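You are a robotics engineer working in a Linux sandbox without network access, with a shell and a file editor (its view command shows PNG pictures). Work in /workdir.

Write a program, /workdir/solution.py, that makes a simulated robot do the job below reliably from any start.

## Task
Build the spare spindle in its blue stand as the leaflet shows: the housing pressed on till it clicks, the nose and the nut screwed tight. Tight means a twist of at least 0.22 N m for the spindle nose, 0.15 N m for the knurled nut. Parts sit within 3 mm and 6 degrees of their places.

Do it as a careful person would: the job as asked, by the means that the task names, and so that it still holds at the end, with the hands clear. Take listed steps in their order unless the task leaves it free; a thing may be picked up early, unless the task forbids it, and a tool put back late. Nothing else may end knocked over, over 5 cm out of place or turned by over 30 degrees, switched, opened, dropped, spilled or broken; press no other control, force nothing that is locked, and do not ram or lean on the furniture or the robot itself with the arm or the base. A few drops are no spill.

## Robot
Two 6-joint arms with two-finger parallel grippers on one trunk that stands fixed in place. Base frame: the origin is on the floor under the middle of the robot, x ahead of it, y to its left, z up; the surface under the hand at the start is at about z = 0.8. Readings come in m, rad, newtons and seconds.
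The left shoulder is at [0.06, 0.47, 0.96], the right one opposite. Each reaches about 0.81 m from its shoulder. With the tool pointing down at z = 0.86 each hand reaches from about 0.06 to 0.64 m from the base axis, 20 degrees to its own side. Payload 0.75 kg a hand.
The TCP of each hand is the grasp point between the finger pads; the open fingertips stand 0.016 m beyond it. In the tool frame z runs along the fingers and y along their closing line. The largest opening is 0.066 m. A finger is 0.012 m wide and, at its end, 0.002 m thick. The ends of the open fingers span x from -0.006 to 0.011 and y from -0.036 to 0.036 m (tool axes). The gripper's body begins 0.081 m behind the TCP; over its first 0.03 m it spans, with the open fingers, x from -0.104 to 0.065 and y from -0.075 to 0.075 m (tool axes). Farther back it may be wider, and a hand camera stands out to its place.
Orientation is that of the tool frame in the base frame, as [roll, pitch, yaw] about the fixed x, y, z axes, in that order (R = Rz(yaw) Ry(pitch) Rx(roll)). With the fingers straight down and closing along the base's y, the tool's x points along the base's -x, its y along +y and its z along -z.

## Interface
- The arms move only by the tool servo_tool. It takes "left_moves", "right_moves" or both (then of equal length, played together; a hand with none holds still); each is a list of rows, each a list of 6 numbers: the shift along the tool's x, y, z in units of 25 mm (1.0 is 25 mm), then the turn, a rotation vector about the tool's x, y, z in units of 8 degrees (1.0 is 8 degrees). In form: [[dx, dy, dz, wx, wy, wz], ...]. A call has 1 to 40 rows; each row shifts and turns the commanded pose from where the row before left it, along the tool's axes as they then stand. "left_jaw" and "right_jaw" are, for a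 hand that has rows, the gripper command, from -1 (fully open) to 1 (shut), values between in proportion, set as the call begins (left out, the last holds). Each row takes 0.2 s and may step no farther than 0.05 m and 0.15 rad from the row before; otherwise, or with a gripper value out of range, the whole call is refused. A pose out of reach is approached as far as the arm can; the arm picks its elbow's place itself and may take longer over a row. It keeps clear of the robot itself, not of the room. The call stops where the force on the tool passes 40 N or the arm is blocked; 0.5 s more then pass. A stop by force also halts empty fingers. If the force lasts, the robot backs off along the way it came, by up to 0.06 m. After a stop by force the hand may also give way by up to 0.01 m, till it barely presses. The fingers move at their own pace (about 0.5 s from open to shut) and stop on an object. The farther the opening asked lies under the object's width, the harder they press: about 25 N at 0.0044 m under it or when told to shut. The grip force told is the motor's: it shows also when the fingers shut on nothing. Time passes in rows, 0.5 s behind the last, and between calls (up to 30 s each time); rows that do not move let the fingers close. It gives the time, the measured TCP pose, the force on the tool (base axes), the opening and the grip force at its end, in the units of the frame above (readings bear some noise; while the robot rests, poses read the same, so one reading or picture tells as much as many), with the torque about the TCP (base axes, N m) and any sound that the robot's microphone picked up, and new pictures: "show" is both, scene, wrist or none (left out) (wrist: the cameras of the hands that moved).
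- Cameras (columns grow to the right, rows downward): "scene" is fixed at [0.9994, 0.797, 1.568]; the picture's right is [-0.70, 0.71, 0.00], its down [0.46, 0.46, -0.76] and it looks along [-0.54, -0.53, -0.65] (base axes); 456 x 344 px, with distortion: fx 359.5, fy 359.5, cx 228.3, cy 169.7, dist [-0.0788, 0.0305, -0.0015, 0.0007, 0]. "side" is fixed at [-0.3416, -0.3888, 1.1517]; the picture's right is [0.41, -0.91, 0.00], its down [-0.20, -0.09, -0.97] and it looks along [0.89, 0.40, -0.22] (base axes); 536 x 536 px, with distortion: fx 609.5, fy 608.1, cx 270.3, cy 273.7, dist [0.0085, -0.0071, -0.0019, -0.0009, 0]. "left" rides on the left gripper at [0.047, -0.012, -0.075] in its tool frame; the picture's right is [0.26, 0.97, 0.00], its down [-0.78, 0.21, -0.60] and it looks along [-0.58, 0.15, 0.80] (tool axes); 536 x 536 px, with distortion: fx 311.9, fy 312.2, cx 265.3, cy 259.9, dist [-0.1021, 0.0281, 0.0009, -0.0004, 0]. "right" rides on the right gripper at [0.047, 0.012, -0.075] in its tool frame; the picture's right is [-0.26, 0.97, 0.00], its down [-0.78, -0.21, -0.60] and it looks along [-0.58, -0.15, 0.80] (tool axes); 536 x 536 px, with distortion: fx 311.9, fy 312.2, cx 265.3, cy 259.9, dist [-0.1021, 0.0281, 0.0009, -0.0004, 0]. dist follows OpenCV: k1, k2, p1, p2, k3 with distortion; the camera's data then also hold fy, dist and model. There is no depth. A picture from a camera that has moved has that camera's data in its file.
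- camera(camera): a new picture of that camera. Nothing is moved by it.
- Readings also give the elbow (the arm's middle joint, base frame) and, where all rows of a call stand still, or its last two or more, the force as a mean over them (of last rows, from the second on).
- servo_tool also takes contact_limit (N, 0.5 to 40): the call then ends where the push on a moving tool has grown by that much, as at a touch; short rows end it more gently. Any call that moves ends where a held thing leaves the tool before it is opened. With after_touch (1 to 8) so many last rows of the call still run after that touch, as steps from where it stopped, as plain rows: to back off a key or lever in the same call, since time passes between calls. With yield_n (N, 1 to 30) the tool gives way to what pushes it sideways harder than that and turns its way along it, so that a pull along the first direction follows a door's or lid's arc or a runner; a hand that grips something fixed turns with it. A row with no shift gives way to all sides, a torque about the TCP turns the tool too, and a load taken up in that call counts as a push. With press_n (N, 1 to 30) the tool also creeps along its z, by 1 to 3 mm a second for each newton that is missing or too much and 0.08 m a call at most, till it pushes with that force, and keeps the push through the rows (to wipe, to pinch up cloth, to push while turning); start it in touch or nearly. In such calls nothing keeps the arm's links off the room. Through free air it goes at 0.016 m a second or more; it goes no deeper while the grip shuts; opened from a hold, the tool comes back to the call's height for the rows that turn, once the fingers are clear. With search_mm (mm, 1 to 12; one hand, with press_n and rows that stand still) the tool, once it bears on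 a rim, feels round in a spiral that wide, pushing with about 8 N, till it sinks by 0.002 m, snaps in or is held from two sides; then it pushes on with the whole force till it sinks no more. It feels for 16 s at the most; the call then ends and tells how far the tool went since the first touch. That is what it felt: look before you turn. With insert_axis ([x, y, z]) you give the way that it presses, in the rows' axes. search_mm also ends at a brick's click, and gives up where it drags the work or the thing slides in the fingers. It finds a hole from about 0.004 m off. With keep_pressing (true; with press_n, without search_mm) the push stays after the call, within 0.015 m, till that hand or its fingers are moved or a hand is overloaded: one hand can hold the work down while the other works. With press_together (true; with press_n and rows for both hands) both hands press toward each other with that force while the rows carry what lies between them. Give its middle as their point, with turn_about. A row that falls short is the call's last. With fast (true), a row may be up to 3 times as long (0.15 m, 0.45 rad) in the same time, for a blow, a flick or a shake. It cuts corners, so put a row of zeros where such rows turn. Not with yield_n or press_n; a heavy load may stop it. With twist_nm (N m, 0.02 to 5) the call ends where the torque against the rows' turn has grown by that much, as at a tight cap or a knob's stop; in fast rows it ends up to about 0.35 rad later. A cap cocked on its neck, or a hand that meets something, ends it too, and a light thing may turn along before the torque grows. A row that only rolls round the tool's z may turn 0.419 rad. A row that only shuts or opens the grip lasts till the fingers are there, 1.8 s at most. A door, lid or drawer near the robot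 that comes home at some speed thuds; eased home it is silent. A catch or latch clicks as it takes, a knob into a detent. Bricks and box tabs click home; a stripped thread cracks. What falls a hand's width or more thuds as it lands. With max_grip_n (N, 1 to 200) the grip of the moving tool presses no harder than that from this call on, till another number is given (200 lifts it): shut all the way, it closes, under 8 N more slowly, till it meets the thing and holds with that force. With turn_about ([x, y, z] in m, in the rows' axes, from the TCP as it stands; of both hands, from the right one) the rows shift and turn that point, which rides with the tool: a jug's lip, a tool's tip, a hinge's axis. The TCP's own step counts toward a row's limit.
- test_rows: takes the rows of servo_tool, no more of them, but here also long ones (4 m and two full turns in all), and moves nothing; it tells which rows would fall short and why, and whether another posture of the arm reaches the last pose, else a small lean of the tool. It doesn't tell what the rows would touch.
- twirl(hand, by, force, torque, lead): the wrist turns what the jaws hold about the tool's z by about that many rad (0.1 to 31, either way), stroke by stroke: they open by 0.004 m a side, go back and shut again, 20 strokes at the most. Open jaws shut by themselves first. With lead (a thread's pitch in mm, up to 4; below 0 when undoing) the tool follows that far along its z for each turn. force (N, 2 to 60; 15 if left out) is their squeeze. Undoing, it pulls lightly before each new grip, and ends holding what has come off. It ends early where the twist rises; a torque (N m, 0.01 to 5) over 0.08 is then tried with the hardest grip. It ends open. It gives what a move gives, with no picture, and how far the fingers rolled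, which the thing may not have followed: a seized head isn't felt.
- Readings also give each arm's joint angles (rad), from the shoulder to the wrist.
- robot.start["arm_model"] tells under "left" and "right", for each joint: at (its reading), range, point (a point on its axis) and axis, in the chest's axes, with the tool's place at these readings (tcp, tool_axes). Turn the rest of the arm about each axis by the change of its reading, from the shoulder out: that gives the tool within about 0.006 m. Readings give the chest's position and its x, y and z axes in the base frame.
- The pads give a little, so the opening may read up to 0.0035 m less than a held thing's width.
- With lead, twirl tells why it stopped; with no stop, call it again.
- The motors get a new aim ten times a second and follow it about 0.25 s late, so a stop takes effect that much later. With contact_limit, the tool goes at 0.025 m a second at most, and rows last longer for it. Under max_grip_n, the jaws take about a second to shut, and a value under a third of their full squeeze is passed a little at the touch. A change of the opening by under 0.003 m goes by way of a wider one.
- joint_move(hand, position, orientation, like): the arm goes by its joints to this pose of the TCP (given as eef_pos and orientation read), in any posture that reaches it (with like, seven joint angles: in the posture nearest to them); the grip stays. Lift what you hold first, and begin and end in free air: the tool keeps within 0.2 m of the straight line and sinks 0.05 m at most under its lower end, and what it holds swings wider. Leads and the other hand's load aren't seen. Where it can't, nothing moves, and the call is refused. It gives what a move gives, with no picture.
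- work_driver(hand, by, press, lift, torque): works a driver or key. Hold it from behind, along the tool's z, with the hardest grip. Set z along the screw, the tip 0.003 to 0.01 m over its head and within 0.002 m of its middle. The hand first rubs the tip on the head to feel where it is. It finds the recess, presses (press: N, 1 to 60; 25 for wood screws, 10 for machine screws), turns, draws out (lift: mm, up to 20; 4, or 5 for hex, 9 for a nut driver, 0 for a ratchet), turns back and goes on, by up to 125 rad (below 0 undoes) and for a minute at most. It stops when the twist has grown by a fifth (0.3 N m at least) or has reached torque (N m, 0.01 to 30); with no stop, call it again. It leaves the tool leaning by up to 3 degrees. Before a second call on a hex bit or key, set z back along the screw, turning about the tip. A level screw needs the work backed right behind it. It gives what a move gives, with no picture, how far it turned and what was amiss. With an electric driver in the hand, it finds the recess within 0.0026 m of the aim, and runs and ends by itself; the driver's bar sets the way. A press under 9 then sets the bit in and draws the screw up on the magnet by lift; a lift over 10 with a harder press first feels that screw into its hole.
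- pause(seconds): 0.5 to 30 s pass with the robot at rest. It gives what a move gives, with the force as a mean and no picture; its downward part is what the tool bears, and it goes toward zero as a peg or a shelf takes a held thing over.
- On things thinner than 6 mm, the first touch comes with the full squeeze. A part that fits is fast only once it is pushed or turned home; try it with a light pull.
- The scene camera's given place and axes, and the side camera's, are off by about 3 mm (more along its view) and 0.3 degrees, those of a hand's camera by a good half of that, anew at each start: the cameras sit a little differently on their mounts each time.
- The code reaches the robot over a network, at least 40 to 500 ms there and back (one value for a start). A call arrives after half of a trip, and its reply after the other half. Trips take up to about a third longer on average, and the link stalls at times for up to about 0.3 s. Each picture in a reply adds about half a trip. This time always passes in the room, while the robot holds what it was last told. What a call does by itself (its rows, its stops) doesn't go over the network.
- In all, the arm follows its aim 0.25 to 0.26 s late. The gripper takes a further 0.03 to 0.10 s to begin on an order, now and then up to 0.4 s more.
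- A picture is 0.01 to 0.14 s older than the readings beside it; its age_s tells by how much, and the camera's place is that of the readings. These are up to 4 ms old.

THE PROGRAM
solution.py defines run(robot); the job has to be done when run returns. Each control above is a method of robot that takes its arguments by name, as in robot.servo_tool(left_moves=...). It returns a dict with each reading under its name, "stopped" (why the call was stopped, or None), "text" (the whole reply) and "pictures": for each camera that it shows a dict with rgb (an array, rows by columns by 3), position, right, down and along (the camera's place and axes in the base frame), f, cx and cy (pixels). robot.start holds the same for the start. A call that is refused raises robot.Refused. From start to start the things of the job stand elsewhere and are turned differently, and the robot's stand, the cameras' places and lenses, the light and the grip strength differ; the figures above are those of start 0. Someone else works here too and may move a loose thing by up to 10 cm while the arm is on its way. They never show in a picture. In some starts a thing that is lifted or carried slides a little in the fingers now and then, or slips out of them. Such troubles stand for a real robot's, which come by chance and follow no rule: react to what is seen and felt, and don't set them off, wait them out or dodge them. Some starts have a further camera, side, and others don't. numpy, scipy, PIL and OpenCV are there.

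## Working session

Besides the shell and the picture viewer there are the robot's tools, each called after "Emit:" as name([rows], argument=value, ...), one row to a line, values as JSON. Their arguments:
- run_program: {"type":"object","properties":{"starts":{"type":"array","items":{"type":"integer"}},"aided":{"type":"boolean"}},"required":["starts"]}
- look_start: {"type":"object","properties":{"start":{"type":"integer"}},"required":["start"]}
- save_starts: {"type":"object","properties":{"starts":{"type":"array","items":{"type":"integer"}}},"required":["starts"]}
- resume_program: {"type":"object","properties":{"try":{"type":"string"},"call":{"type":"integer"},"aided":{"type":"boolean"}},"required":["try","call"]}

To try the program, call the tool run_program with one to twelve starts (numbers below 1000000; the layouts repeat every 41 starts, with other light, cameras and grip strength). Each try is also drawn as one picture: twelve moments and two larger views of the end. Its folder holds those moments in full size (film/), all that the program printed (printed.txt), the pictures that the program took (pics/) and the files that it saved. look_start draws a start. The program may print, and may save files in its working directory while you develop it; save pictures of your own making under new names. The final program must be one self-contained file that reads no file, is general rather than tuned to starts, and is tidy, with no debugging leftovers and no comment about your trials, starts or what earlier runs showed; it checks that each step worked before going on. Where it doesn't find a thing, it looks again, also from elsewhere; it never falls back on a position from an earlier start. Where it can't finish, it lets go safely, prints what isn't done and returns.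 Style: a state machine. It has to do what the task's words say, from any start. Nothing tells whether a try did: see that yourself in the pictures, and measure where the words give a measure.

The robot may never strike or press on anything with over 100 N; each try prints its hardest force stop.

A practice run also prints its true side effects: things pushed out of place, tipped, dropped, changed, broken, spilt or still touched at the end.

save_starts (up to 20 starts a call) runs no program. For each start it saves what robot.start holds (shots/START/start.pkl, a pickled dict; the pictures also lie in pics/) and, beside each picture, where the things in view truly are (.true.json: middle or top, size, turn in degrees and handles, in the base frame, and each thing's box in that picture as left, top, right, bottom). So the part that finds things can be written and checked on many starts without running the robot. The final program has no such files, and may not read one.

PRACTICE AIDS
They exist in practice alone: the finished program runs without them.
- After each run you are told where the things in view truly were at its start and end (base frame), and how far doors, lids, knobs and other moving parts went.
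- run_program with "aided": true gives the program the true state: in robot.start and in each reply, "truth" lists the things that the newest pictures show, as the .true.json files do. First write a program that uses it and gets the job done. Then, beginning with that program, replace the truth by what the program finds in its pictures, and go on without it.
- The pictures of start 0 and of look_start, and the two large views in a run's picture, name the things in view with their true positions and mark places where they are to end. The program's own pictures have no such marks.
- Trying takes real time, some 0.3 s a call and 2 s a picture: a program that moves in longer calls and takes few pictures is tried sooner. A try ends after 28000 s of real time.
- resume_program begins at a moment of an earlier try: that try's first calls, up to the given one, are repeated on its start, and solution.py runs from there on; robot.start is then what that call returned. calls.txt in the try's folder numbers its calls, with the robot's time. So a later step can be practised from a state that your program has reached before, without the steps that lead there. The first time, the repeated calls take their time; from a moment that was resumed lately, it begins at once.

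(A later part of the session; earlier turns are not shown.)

Emit:
run_program(starts=[311,308,290,304,312,313,281,315])

```text
start 311: the program ran to its end; ended at 1332 s after 631 calls; force stops 0; side effects: none; picture: runs/063_start311/film.png
truly, at the start (base frame, m): rear cover middle [0.372, 0.145, 0.823], turned -35.0 degrees; small bearing middle [0.364, 0.24, 0.813], turned -79.0 degrees; rotor middle [0.575, 0.265, 0.89], turned -90.0 degrees; cooling fan middle [0.536, 0.156, 0.815], turned -16.0 degrees; large bearing middle [0.514, -0.134, 0.816], turned 39.0 degrees; dust ring middle [0.354, -0.132, 0.804], turned 146.0 degrees; brass collet middle [0.42, -0.246, 0.809], turned -29.0 degrees; long trimming burr middle [0.585, -0.18, 0.835], turned -90.0 degrees; motor housing middle [0.39, 0.057, 0.847], turned -179.0 degrees; spindle nose middle [0.524, -0.264, 0.823], turned 106.0 degrees; knurled nut middle [0.523, -0.083, 0.821], turned -102.0 degrees; spindle build stand middle [0.495, 0.04, 0.826], turned -90.0 degrees; spindle kit board middle [0.5, 0.04, 0.82], turned -90.0 degrees; toggle clamp lever middle [0.729, -0.047, 0.917], turned to -0.0 degrees (shut 0.0, open 62.0)
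truly, at the end (base frame, m): rear cover middle [0.495, 0.04, 0.848], turned -38.0 degrees; small bearing middle [0.495, 0.04, 0.861], turned 15.0 degrees; rotor middle [0.495, 0.04, 0.917], turned 49.0 degrees; cooling fan middle [0.495, 0.04, 0.932], turned -153.0 degrees; large bearing middle [0.495, 0.04, 0.943], turned 141.0 degrees; dust ring middle [0.495, 0.04, 0.96], turned 9.0 degrees; long trimming burr middle [0.495, 0.04, 1.01], turned -155.0 degrees; motor housing middle [0.495, 0.04, 0.892], turned -173.0 degrees; spindle nose middle [0.495, 0.04, 0.937], turned -106.0 degrees; knurled nut middle [0.495, 0.04, 0.995], turned 155.0 degrees
truly, parts that move: toggle clamp lever turns from 0 (shut) to 62 (open) degrees: -0 at the start, -0 to -0 on the way, -0 at the end; toggle clamp arm turns from -1 (shut) to 100 (open) degrees: 0 at the start, 0 to 0 on the way, 0 at the end
The rear cover is in place.
The small bearing is in place.
The rotor is in place.
The motor housing is in place.
The cooling fan is in place.
The large bearing is in place.
The spindle nose took a twist of 0.29 N m.
The spindle nose is in place.
The dust ring is in place.
The brass collet is in place.
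The long trimming burr is in place.
The knurled nut took a twist of 0.15 N m.
The knurled nut is in place.
The spindle is built.

start 308: the program ran to its end; ended at 1360 s after 647 calls; force stops 0; side effects: none; picture: runs/063_start308/film.png
truly, at the start (base frame, m): rear cover middle [0.36, 0.145, 0.82], turned -30.0 degrees; small bearing middle [0.411, -0.126, 0.816], turned -8.0 degrees; rotor middle [0.575, 0.115, 0.89], turned -90.0 degrees; cooling fan middle [0.352, -0.135, 0.81], turned 34.0 degrees; large bearing middle [0.387, -0.387, 0.816], turned -9.0 degrees; dust ring middle [0.355, -0.205, 0.804], turned -140.0 degrees; brass collet middle [0.549, -0.28, 0.819], turned -137.0 degrees; long trimming burr middle [0.585, -0.33, 0.835], turned -90.0 degrees; motor housing middle [0.532, 0.025, 0.847], turned -95.0 degrees; spindle nose middle [0.579, -0.384, 0.828], turned 56.0 degrees; knurled nut middle [0.536, -0.206, 0.821], turned -19.0 degrees; spindle build stand middle [0.495, -0.11, 0.826], turned -90.0 degrees; spindle kit board middle [0.5, -0.11, 0.82], turned -90.0 degrees; spindle leaflet middle [0.465, 0.445, 0.933], turned -85.0 degrees
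truly, at the end (base frame, m): rear cover middle [0.494, -0.11, 0.848], turned 27.0 degrees; small bearing middle [0.495, -0.11, 0.861], turned -19.0 degrees; rotor middle [0.494, -0.11, 0.917], turned -169.0 degrees; cooling fan middle [0.494, -0.11, 0.932], turned -92.0 degrees; large bearing middle [0.494, -0.11, 0.943], turned 131.0 degrees; dust ring middle [0.494, -0.11, 0.96], turned -113.0 degrees; brass collet middle [0.494, -0.111, 0.994], turned -134.0 degrees; long trimming burr middle [0.494, -0.111, 1.01], turned -95.0 degrees; motor housing middle [0.494, -0.11, 0.892], turned -99.0 degrees; spindle nose middle [0.494, -0.11, 0.937], turned 165.0 degrees; knurled nut middle [0.494, -0.11, 0.995], turned -53.0 degrees; spindle leaflet middle [0.465, 0.445, 0.933], turned -85.0 degrees; spindle build stand middle [0.495, -0.11, 0.826], turned -90.0 degrees
truly, parts that move: toggle clamp lever turns from 0 (shut) to 62 (open) degrees: -0 at the start, -0 to -0 on the way, -0 at the end; toggle clamp arm turns from -1 (shut) to 100 (open) degrees: 0 at the start, 0 to 0 on the way, 0 at the end
The rear cover is in place.
GRIP: the small bearing is not where it was
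The small bearing is in place.
The rotor is in place.
The motor housing is in place.
The cooling fan is in place.
The large bearing is in place.
The spindle nose took a twist of 0.29 N m.
The spindle nose is in place.
The dust ring is in place.
The brass collet is in place.
The long trimming burr is in place.
The knurled nut took a twist of 0.24 N m.
The knurled nut is in place.
The spindle is built.

start 290: the program ran to its end; ended at 1494 s after 699 calls; force stops 0; side effects: none; picture: runs/063_start290/film.png
truly, at the start (base frame, m): rear cover middle [0.431, 0.057, 0.823], turned 17.0 degrees; small bearing middle [0.396, -0.098, 0.806], turned -24.0 degrees; rotor middle [0.625, 0.265, 0.89], turned -90.0 degrees; cooling fan middle [0.463, 0.189, 0.815], turned -93.0 degrees; large bearing middle [0.398, 0.128, 0.806], turned 169.0 degrees; dust ring middle [0.476, -0.187, 0.814], turned 135.0 degrees; brass collet middle [0.45, -0.084, 0.819], turned -160.0 degrees; long trimming burr middle [0.635, -0.18, 0.835], turned -90.0 degrees; motor housing middle [0.43, 0.296, 0.847], turned -85.0 degrees; spindle nose middle [0.564, -0.085, 0.828], turned -70.0 degrees; knurled nut middle [0.524, -0.267, 0.811], turned 142.0 degrees; spindle build stand middle [0.545, 0.04, 0.826], turned -90.0 degrees; spindle kit board middle [0.55, 0.04, 0.82], turned -90.0 degrees; spindle leaflet middle [0.542, 0.566, 0.933], turned -96.0 degrees
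truly, at the end (base frame, m): rear cover middle [0.546, 0.04, 0.848], turned -1.0 degrees; small bearing middle [0.546, 0.04, 0.861], turned -155.0 degrees; rotor middle [0.546, 0.041, 0.917], turned -29.0 degrees; cooling fan middle [0.546, 0.041, 0.932], turned -70.0 degrees; large bearing middle [0.546, 0.041, 0.943], turned 130.0 degrees; dust ring middle [0.546, 0.04, 0.96], turned -130.0 degrees; brass collet middle [0.546, 0.041, 0.994], turned -21.0 degrees; long trimming burr middle [0.546, 0.041, 1.01], turned 103.0 degrees; motor housing middle [0.546, 0.04, 0.892], turned 130.0 degrees; spindle nose middle [0.546, 0.04, 0.937], turned -15.0 degrees; knurled nut middle [0.546, 0.041, 0.995], turned -58.0 degrees
truly, parts that move: toggle clamp lever turns from 0 (shut) to 62 (open) degrees: -0 at the start, -0 to -0 on the way, -0 at the end; toggle clamp arm turns from -1 (shut) to 100 (open) degrees: 0 at the start, 0 to 0 on the way, 0 at the end
The rear cover is in place.
The small bearing is in place.
The rotor is in place.
The motor housing is in place.
The cooling fan is in place.
The large bearing is in place.
The spindle nose took a twist of 0.29 N m.
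The spindle nose is in place.
The dust ring is in place.
The brass collet is in place.
The long trimming burr is in place.
The knurled nut took a twist of 0.20 N m.
The knurled nut is in place.
The spindle is built.

start 304: the program ran to its end; ended at 1931 s after 882 calls; force stops 0; side effects: none; picture: runs/063_start304/film.png
truly, at the start (base frame, m): rear cover middle [0.43, 0.207, 0.823], turned 162.0 degrees; small bearing middle [0.554, 0.152, 0.816], turned -47.0 degrees; rotor middle [0.625, 0.265, 0.89], turned -90.0 degrees; cooling fan middle [0.51, 0.242, 0.815], turned -74.0 degrees; large bearing middle [0.511, -0.188, 0.816], turned 75.0 degrees; dust ring middle [0.415, -0.114, 0.812], turned 24.0 degrees; brass collet middle [0.49, -0.255, 0.809], turned -31.0 degrees; long trimming burr middle [0.635, -0.18, 0.835], turned -90.0 degrees; motor housing middle [0.401, -0.033, 0.843], turned 86.0 degrees; spindle nose middle [0.61, -0.085, 0.828], turned -90.0 degrees; knurled nut middle [0.398, 0.097, 0.811], turned -150.0 degrees; spindle build stand middle [0.545, 0.04, 0.826], turned -90.0 degrees; spindle kit board middle [0.55, 0.04, 0.82], turned -90.0 degrees
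truly, at the end (base frame, m): rear cover middle [0.545, 0.04, 0.848], turned 133.0 degrees; small bearing middle [0.545, 0.04, 0.861], turned -80.0 degrees; rotor middle [0.545, 0.04, 0.917], turned 155.0 degrees; cooling fan middle [0.545, 0.04, 0.932], turned 117.0 degrees; large bearing middle [0.545, 0.04, 0.943], turned -177.0 degrees; dust ring middle [0.545, 0.04, 0.96], turned -78.0 degrees; brass collet middle [0.545, 0.04, 0.994], turned -105.0 degrees; long trimming burr middle [0.653, -0.096, 0.814], turned 0.0 degrees; motor housing middle [0.545, 0.04, 0.892], turned 143.0 degrees; spindle nose middle [0.545, 0.04, 0.937], turned -133.0 degrees; knurled nut middle [0.545, 0.04, 0.995], turned -122.0 degrees
truly, parts that move: toggle clamp lever turns from 0 (shut) to 62 (open) degrees: -0 at the start, -0 to -0 on the way, -0 at the end; toggle clamp arm turns from -1 (shut) to 100 (open) degrees: 0 at the start, 0 to 0 on the way, 0 at the end
The rear cover is in place.
The small bearing is in place.
The rotor is in place.
The motor housing is in place.
The cooling fan is in place.
The large bearing is in place.
The spindle nose took a twist of 0.29 N m.
The spindle nose is in place.
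The dust ring is in place.
The brass collet is in place.
The long trimming burr is in place.
SCREW: the left arm was stopped: stopped in row 9 (right hand): the held thing left the tool; the commanded pose is now the measured one
The knurled nut took a twist of 0.17 N m.
The knurled nut is in place.
The spindle is built.

start 312: the program ran to its end; ended at 1366 s after 620 calls; force stops 0; side effects: none; picture: runs/063_start312/film.png
truly, at the start (base frame, m): rear cover middle [0.402, 0.155, 0.823], turned -94.0 degrees; small bearing middle [0.405, 0.277, 0.816], turned -35.0 degrees; rotor middle [0.575, 0.265, 0.89], turned -90.0 degrees; cooling fan middle [0.491, 0.213, 0.815], turned -84.0 degrees; large bearing middle [0.351, 0.236, 0.806], turned -97.0 degrees; dust ring middle [0.346, -0.029, 0.804], turned -160.0 degrees; brass collet middle [0.469, -0.118, 0.819], turned 169.0 degrees; long trimming burr middle [0.585, -0.18, 0.835], turned -90.0 degrees; motor housing middle [0.573, 0.159, 0.847], turned 35.0 degrees; spindle nose middle [0.414, -0.156, 0.828], turned -105.0 degrees; knurled nut middle [0.403, 0.008, 0.821], turned -61.0 degrees; spindle build stand middle [0.495, 0.04, 0.826], turned -90.0 degrees; spindle kit board middle [0.5, 0.04, 0.82], turned -90.0 degrees; toggle clamp lever middle [0.729, -0.047, 0.917], turned to -0.0 degrees (shut 0.0, open 62.0)
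truly, at the end (base frame, m): rear cover middle [0.495, 0.04, 0.848], turned -87.0 degrees; small bearing middle [0.495, 0.04, 0.861], turned 166.0 degrees; rotor middle [0.495, 0.041, 0.917], turned 118.0 degrees; cooling fan middle [0.495, 0.041, 0.932], turned -170.0 degrees; large bearing middle [0.495, 0.04, 0.943], turned 176.0 degrees; dust ring middle [0.495, 0.041, 0.96], turned 150.0 degrees; long trimming burr middle [0.495, 0.041, 1.01], turned -93.0 degrees; motor housing middle [0.495, 0.04, 0.892], turned 11.0 degrees; spindle nose middle [0.495, 0.04, 0.937], turned -97.0 degrees; knurled nut middle [0.495, 0.041, 0.995], turned -175.0 degrees
truly, parts that move: toggle clamp lever turns from 0 (shut) to 62 (open) degrees: -0 at the start, -0 to -0 on the way, -0 at the end; toggle clamp arm turns from -1 (shut) to 100 (open) degrees: 0 at the start, 0 to 0 on the way, 0 at the end
The rear cover is in place.
The small bearing is in place.
The rotor is in place.
The motor housing is in place.
The cooling fan is in place.
The large bearing is in place.
The spindle nose took a twist of 0.29 N m.
The spindle nose is in place.
The dust ring is in place.
The brass collet is in place.
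The long trimming burr is in place.
The knurled nut took a twist of 0.17 N m.
The knurled nut is in place.
The spindle is built.

start 313: the program ran to its end; ended at 1429 s after 577 calls; force stops 0; side effects: none; picture: runs/063_start313/film.png
truly, at the start (base frame, m): rear cover middle [0.401, -0.148, 0.823], turned 132.0 degrees; small bearing middle [0.29, -0.002, 0.816], turned 70.0 degrees; rotor middle [0.475, 0.215, 0.89], turned -90.0 degrees; cooling fan middle [0.307, 0.213, 0.815], turned 29.0 degrees; large bearing middle [0.41, 0.093, 0.816], turned -88.0 degrees; dust ring middle [0.262, -0.228, 0.811], turned 163.0 degrees; brass collet middle [0.38, -0.223, 0.819], turned -63.0 degrees; long trimming burr middle [0.485, -0.23, 0.835], turned -90.0 degrees; motor housing middle [0.417, 0.166, 0.847], turned 13.0 degrees; spindle nose middle [0.42, -0.303, 0.825], turned -135.0 degrees; knurled nut middle [0.245, 0.007, 0.811], turned 99.0 degrees; spindle build stand middle [0.395, -0.01, 0.826], turned -90.0 degrees; spindle kit board middle [0.4, -0.01, 0.82], turned -90.0 degrees; toggle clamp lever middle [0.629, -0.097, 0.917], turned to -0.0 degrees (shut 0.0, open 62.0); spindle leaflet middle [0.378, 0.544, 0.933], turned -95.0 degrees; carbon offcut middle [0.715, -0.279, 0.911], turned -90.0 degrees
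truly, at the end (base frame, m): rear cover middle [0.394, -0.009, 0.848], turned 122.0 degrees; small bearing middle [0.394, -0.009, 0.861], turned 53.0 degrees; rotor middle [0.394, -0.009, 0.917], turned 6.0 degrees; cooling fan middle [0.394, -0.009, 0.932], turned 63.0 degrees; large bearing middle [0.394, -0.009, 0.943], turned -99.0 degrees; dust ring middle [0.394, -0.009, 0.96], turned 2.0 degrees; brass collet middle [0.394, -0.009, 0.994], turned 162.0 degrees; long trimming burr middle [0.394, -0.009, 1.01], turned 129.0 degrees; motor housing middle [0.394, -0.009, 0.892], turned -19.0 degrees; spindle nose middle [0.394, -0.009, 0.937], turned -11.0 degrees; knurled nut middle [0.394, -0.009, 0.995], turned 158.0 degrees; spindle leaflet middle [0.378, 0.544, 0.933], turned -95.0 degrees; spindle build stand middle [0.394, -0.009, 0.826], turned -90.0 degrees; spindle kit board middle [0.399, -0.009, 0.82], turned -90.0 degrees
truly, parts that move: toggle clamp lever turns from 0 (shut) to 62 (open) degrees: -0 at the start, -0 to -0 on the way, -0 at the end; toggle clamp arm turns from -1 (shut) to 100 (open) degrees: 0 at the start, 0 to 0 on the way, 0 at the end
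The rear cover is in place.
The small bearing is in place.
The rotor is in place.
The motor housing is in place.
The cooling fan is in place.
The large bearing is in place.
The spindle nose took a twist of 0.29 N m.
The spindle nose is in place.
The dust ring is in place.
The brass collet is in place.
The long trimming burr is in place.
The knurled nut took a twist of 0.24 N m.
The knurled nut is in place.
The spindle is built.

start 281: the program ran to its end; ended at 1321 s after 606 calls; force stops 0; side effects: none; picture: runs/063_start281/film.png
truly, at the start (base frame, m): rear cover middle [0.281, -0.017, 0.823], turned -83.0 degrees; small bearing middle [0.262, 0.175, 0.812], turned 145.0 degrees; rotor middle [0.475, 0.215, 0.89], turned -90.0 degrees; cooling fan middle [0.408, 0.189, 0.815], turned 30.0 degrees; large bearing middle [0.264, 0.074, 0.814], turned 94.0 degrees; dust ring middle [0.381, -0.095, 0.814], turned -86.0 degrees; brass collet middle [0.359, -0.187, 0.819], turned -13.0 degrees; long trimming burr middle [0.485, -0.23, 0.835], turned -90.0 degrees; motor housing middle [0.411, 0.094, 0.847], turned -101.0 degrees; spindle nose middle [0.259, -0.269, 0.825], turned -89.0 degrees; knurled nut middle [0.462, -0.116, 0.821], turned -97.0 degrees; spindle build stand middle [0.395, -0.01, 0.826], turned -90.0 degrees; spindle kit board middle [0.4, -0.01, 0.82], turned -90.0 degrees; toggle clamp lever middle [0.629, -0.097, 0.917], turned to -0.0 degrees (shut 0.0, open 62.0); spindle leaflet middle [0.381, 0.54, 0.933], turned -94.0 degrees; collet nut middle [0.69, 0.208, 0.85], turned 0.0 degrees
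truly, at the end (base frame, m): rear cover middle [0.395, -0.01, 0.848], turned -74.0 degrees; small bearing middle [0.395, -0.01, 0.861], turned -123.0 degrees; rotor middle [0.395, -0.01, 0.917], turned 60.0 degrees; cooling fan middle [0.395, -0.01, 0.932], turned -145.0 degrees; large bearing middle [0.395, -0.01, 0.943], turned -162.0 degrees; dust ring middle [0.395, -0.01, 0.96], turned -90.0 degrees; brass collet middle [0.395, -0.01, 0.994], turned -106.0 degrees; long trimming burr middle [0.395, -0.01, 1.01], turned -143.0 degrees; motor housing middle [0.395, -0.01, 0.892], turned -91.0 degrees; spindle nose middle [0.395, -0.01, 0.937], turned 128.0 degrees; knurled nut middle [0.395, -0.01, 0.995], turned 139.0 degrees; spindle leaflet middle [0.381, 0.54, 0.933], turned -94.0 degrees; spindle build stand middle [0.395, -0.01, 0.826], turned -90.0 degrees; spindle kit board middle [0.4, -0.01, 0.82], turned -90.0 degrees
truly, parts that move: toggle clamp lever turns from 0 (shut) to 62 (open) degrees: -0 at the start, -0 to -0 on the way, -0 at the end; toggle clamp arm turns from -1 (shut) to 100 (open) degrees: 0 at the start, 0 to 0 on the way, 0 at the end
The rear cover is in place.
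The small bearing is in place.
The rotor is in place.
The motor housing is in place.
The cooling fan is in place.
The large bearing is in place.
The spindle nose took a twist of 0.29 N m.
The spindle nose is in place.
The dust ring is in place.
The brass collet is in place.
The long trimming burr is in place.
The knurled nut took a twist of 0.17 N m.
The knurled nut is in place.
The spindle is built.

start 315: the program ran to its end; ended at 1622 s after 727 calls; force stops 0; side effects: none; picture: runs/063_start315/film.png
truly, at the start (base frame, m): rear cover middle [0.305, 0.126, 0.823], turned 77.0 degrees; small bearing middle [0.377, -0.129, 0.816], turned 90.0 degrees; rotor middle [0.475, 0.215, 0.89], turned -90.0 degrees; cooling fan middle [0.297, 0.25, 0.815], turned 116.0 degrees; large bearing middle [0.265, -0.075, 0.814], turned 69.0 degrees; dust ring middle [0.477, -0.175, 0.814], turned 149.0 degrees; brass collet middle [0.412, -0.139, 0.819], turned 18.0 degrees; long trimming burr middle [0.485, -0.23, 0.835], turned -90.0 degrees; motor housing middle [0.441, 0.12, 0.847], turned 151.0 degrees; spindle nose middle [0.286, -0.285, 0.826], turned -124.0 degrees; knurled nut middle [0.467, -0.306, 0.812], turned -1.0 degrees; spindle build stand middle [0.395, -0.01, 0.826], turned -90.0 degrees; spindle kit board middle [0.4, -0.01, 0.82], turned -90.0 degrees; toggle clamp lever middle [0.629, -0.097, 0.917], turned to -0.0 degrees (shut 0.0, open 62.0); black router burr middle [0.69, 0.181, 0.85], turned 0.0 degrees; collet nut middle [0.69, 0.208, 0.85], turned 0.0 degrees
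truly, at the end (base frame, m): rear cover middle [0.395, -0.01, 0.848], turned 59.0 degrees; small bearing middle [0.395, -0.01, 0.861], turned -158.0 degrees; rotor middle [0.395, -0.01, 0.917], turned -22.0 degrees; cooling fan middle [0.395, -0.009, 0.932], turned 127.0 degrees; large bearing middle [0.395, -0.009, 0.943], turned 106.0 degrees; dust ring middle [0.395, -0.01, 0.96], turned 177.0 degrees; brass collet middle [0.395, -0.01, 0.994], turned 162.0 degrees; long trimming burr middle [0.395, -0.009, 1.01], turned 104.0 degrees; motor housing middle [0.395, -0.01, 0.892], turned 126.0 degrees; spindle nose middle [0.395, -0.01, 0.937], turned 36.0 degrees; knurled nut middle [0.395, -0.01, 0.995], turned -72.0 degrees; spindle leaflet middle [0.41, 0.517, 0.933], turned -90.0 degrees; spindle build stand middle [0.395, -0.01, 0.826], turned -90.0 degrees; spindle kit board middle [0.4, -0.01, 0.82], turned -90.0 degrees
truly, parts that move: toggle clamp lever turns from 0 (shut) to 62 (open) degrees: -0 at the start, -0 to -0 on the way, -0 at the end; toggle clamp arm turns from -1 (shut) to 100 (open) degrees: 0 at the start, 0 to 0 on the way, 0 at the end
The rear cover is in place.
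The small bearing is in place.
The rotor is in place.
The motor housing is in place.
The cooling fan is in place.
The large bearing is in place.
The spindle nose took a twist of 0.29 N m.
The spindle nose is in place.
The dust ring is in place.
The brass collet is in place.
The long trimming burr is in place.
The knurled nut took a twist of 0.22 N m.
The knurled nut is in place.
The spindle is built.
```

```bash
cd /workdir; L=$(ls runs/063_start304/pics | grep png | sed 's/.png//' | tail -40); echo $L; python - $L <<'E'
import sys,cv2,numpy as np
ims=[]
for n in sys.argv[1:]:
    im=cv2.resize(cv2.imread(f'runs/063_start304/pics/{n}.png')[20:440,60:480],(250,250),interpolation=cv2.INTER_AREA)
    im=np.clip(255*(im/255.)**0.7,0,255).astype(np.uint8); cv2.putText(im,n,(5,16),0,0.55,(0,255,255),2); ims.append(im)
cv2.imwrite('dev/x304.png',np.vstack([np.hstack(ims[i:i+8]) for i in range(0,40,8)]))
E
```

```text
702_left 702_right 709_left 714_left 714_right 717_left 717_right 724_left 724_right 730_left 730_right 737_left 737_right 743_left 743_right 753_left 759_left 759_right 762_left 762_right 782_left 782_right 786_left 786_right 789_right 791_right 800_left 802_left 883_left 883_right 886_right 888_right 898_left 900_left 924_left 924_right 930_right 932_right 943_left 943_right
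```

Emit:
run_program(starts=[284,293])

```text
start 284: the program ran to its end; ended at 1313 s after 632 calls; force stops 0; side effects: none; picture: runs/064_start284/film.png
truly, at the start (base frame, m): rear cover middle [0.276, 0.187, 0.819], turned -95.0 degrees; small bearing middle [0.264, -0.159, 0.813], turned 0.0 degrees; rotor middle [0.475, 0.115, 0.89], turned -90.0 degrees; cooling fan middle [0.253, 0.02, 0.81], turned 123.0 degrees; large bearing middle [0.282, -0.29, 0.816], turned -41.0 degrees; dust ring middle [0.354, -0.345, 0.814], turned 169.0 degrees; brass collet middle [0.244, -0.213, 0.809], turned 40.0 degrees; long trimming burr middle [0.485, -0.33, 0.835], turned -90.0 degrees; motor housing middle [0.437, -0.007, 0.847], turned -149.0 degrees; spindle nose middle [0.431, -0.274, 0.828], turned -139.0 degrees; knurled nut middle [0.377, -0.406, 0.811], turned 147.0 degrees; spindle build stand middle [0.395, -0.11, 0.826], turned -90.0 degrees; spindle kit board middle [0.4, -0.11, 0.82], turned -90.0 degrees; toggle clamp lever middle [0.629, -0.197, 0.917], turned to -0.0 degrees (shut 0.0, open 62.0); carbon offcut middle [0.715, -0.379, 0.911], turned -90.0 degrees; spindle leaflet middle [0.425, 0.4, 0.933], turned -90.0 degrees
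truly, at the end (base frame, m): rear cover middle [0.395, -0.11, 0.848], turned 165.0 degrees; small bearing middle [0.394, -0.111, 0.861], turned -132.0 degrees; rotor middle [0.394, -0.111, 0.917], turned 32.0 degrees; cooling fan middle [0.394, -0.111, 0.932], turned -146.0 degrees; large bearing middle [0.394, -0.11, 0.943], turned 93.0 degrees; dust ring middle [0.394, -0.11, 0.96], turned -147.0 degrees; brass collet middle [0.394, -0.11, 0.994], turned 117.0 degrees; long trimming burr middle [0.394, -0.11, 1.01], turned 149.0 degrees; motor housing middle [0.395, -0.11, 0.892], turned -109.0 degrees; spindle nose middle [0.395, -0.11, 0.937], turned -129.0 degrees; knurled nut middle [0.394, -0.111, 0.995], turned 137.0 degrees; spindle leaflet middle [0.425, 0.4, 0.933], turned -90.0 degrees; spindle build stand middle [0.395, -0.11, 0.826], turned -90.0 degrees; spindle kit board middle [0.4, -0.11, 0.82], turned -90.0 degrees
truly, parts that move: toggle clamp lever turns from 0 (shut) to 62 (open) degrees: -0 at the start, -0 to -0 on the way, -0 at the end; toggle clamp arm turns from -1 (shut) to 100 (open) degrees: 0 at the start, 0 to 0 on the way, 0 at the end
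The rear cover is in place.
The small bearing is in place.
The rotor is in place.
The motor housing is in place.
The cooling fan is in place.
The large bearing is in place.
The spindle nose took a twist of 0.29 N m.
The spindle nose is in place.
The dust ring is in place.
The brass collet is in place.
The long trimming burr is in place.
The knurled nut took a twist of 0.24 N m.
The knurled nut is in place.
The spindle is built.

start 293: the program ran to its end; ended at 1236 s after 584 calls; force stops 0; side effects: none; picture: runs/064_start293/film.png
truly, at the start (base frame, m): rear cover middle [0.41, 0.155, 0.823], turned -95.0 degrees; small bearing middle [0.389, 0.242, 0.816], turned -57.0 degrees; rotor middle [0.475, 0.215, 0.89], turned -90.0 degrees; cooling fan middle [0.298, 0.245, 0.815], turned 132.0 degrees; large bearing middle [0.263, -0.21, 0.813], turned 15.0 degrees; dust ring middle [0.337, -0.245, 0.814], turned 35.0 degrees; brass collet middle [0.455, -0.112, 0.819], turned 1.0 degrees; long trimming burr middle [0.485, -0.23, 0.835], turned -90.0 degrees; motor housing middle [0.442, 0.084, 0.847], turned 178.0 degrees; spindle nose middle [0.378, -0.164, 0.828], turned -79.0 degrees; knurled nut middle [0.388, -0.268, 0.821], turned -164.0 degrees; spindle build stand middle [0.395, -0.01, 0.826], turned -90.0 degrees; spindle kit board middle [0.4, -0.01, 0.82], turned -90.0 degrees; toggle clamp lever middle [0.629, -0.097, 0.917], turned to -0.0 degrees (shut 0.0, open 62.0); carbon offcut middle [0.715, -0.279, 0.911], turned -90.0 degrees; toggle clamp arm middle [0.768, -0.097, 0.916], turned to 0.0 degrees (shut -1.0, open 100.0)
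truly, at the end (base frame, m): rear cover middle [0.395, -0.009, 0.848], turned -122.0 degrees; small bearing middle [0.394, -0.009, 0.861], turned 162.0 degrees; rotor middle [0.394, -0.009, 0.917], turned -31.0 degrees; cooling fan middle [0.394, -0.009, 0.932], turned 134.0 degrees; large bearing middle [0.394, -0.009, 0.943], turned 41.0 degrees; dust ring middle [0.395, -0.009, 0.96], turned 58.0 degrees; brass collet middle [0.394, -0.009, 0.994], turned 148.0 degrees; long trimming burr middle [0.394, -0.009, 1.01], turned 96.0 degrees; motor housing middle [0.395, -0.009, 0.892], turned 157.0 degrees; spindle nose middle [0.395, -0.009, 0.937], turned -50.0 degrees; knurled nut middle [0.394, -0.009, 0.995], turned 93.0 degrees; spindle leaflet middle [0.393, 0.511, 0.933], turned -83.0 degrees; spindle build stand middle [0.394, -0.01, 0.826], turned -90.0 degrees
truly, parts that move: toggle clamp lever turns from 0 (shut) to 62 (open) degrees: -0 at the start, -0 to -0 on the way, -0 at the end; toggle clamp arm turns from -1 (shut) to 100 (open) degrees: 0 at the start, 0 to 0 on the way, 0 at the end
The rear cover is in place.
The small bearing is in place.
The rotor is in place.
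The motor housing is in place.
The cooling fan is in place.
The large bearing is in place.
The spindle nose took a twist of 0.29 N m.
The spindle nose is in place.
The dust ring is in place.
The brass collet is in place.
The long trimming burr is in place.
The knurled nut took a twist of 0.22 N m.
The knurled nut is in place.
The spindle is built.
```

View /workdir/dev/x304.png

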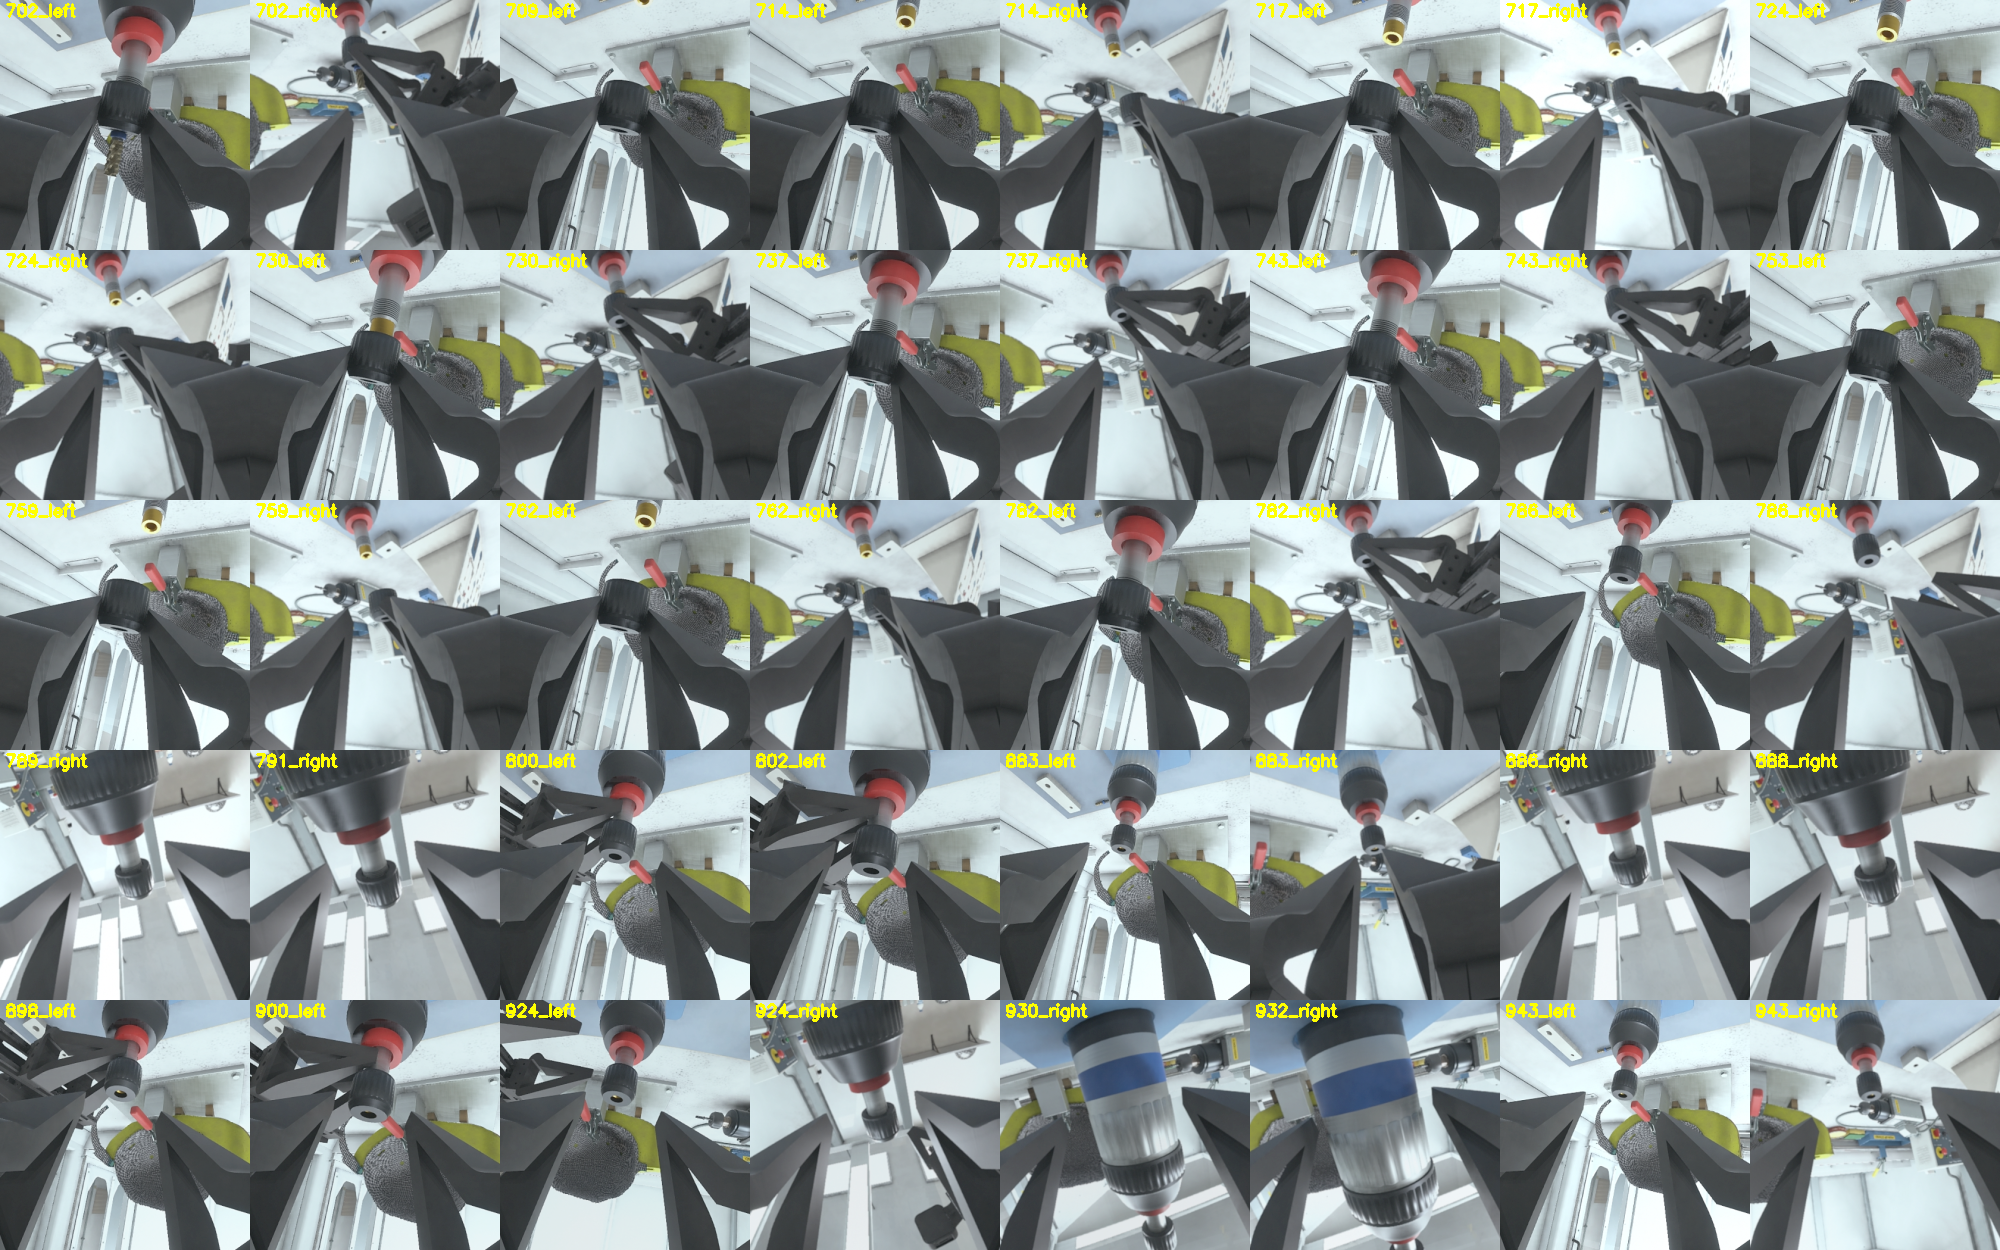

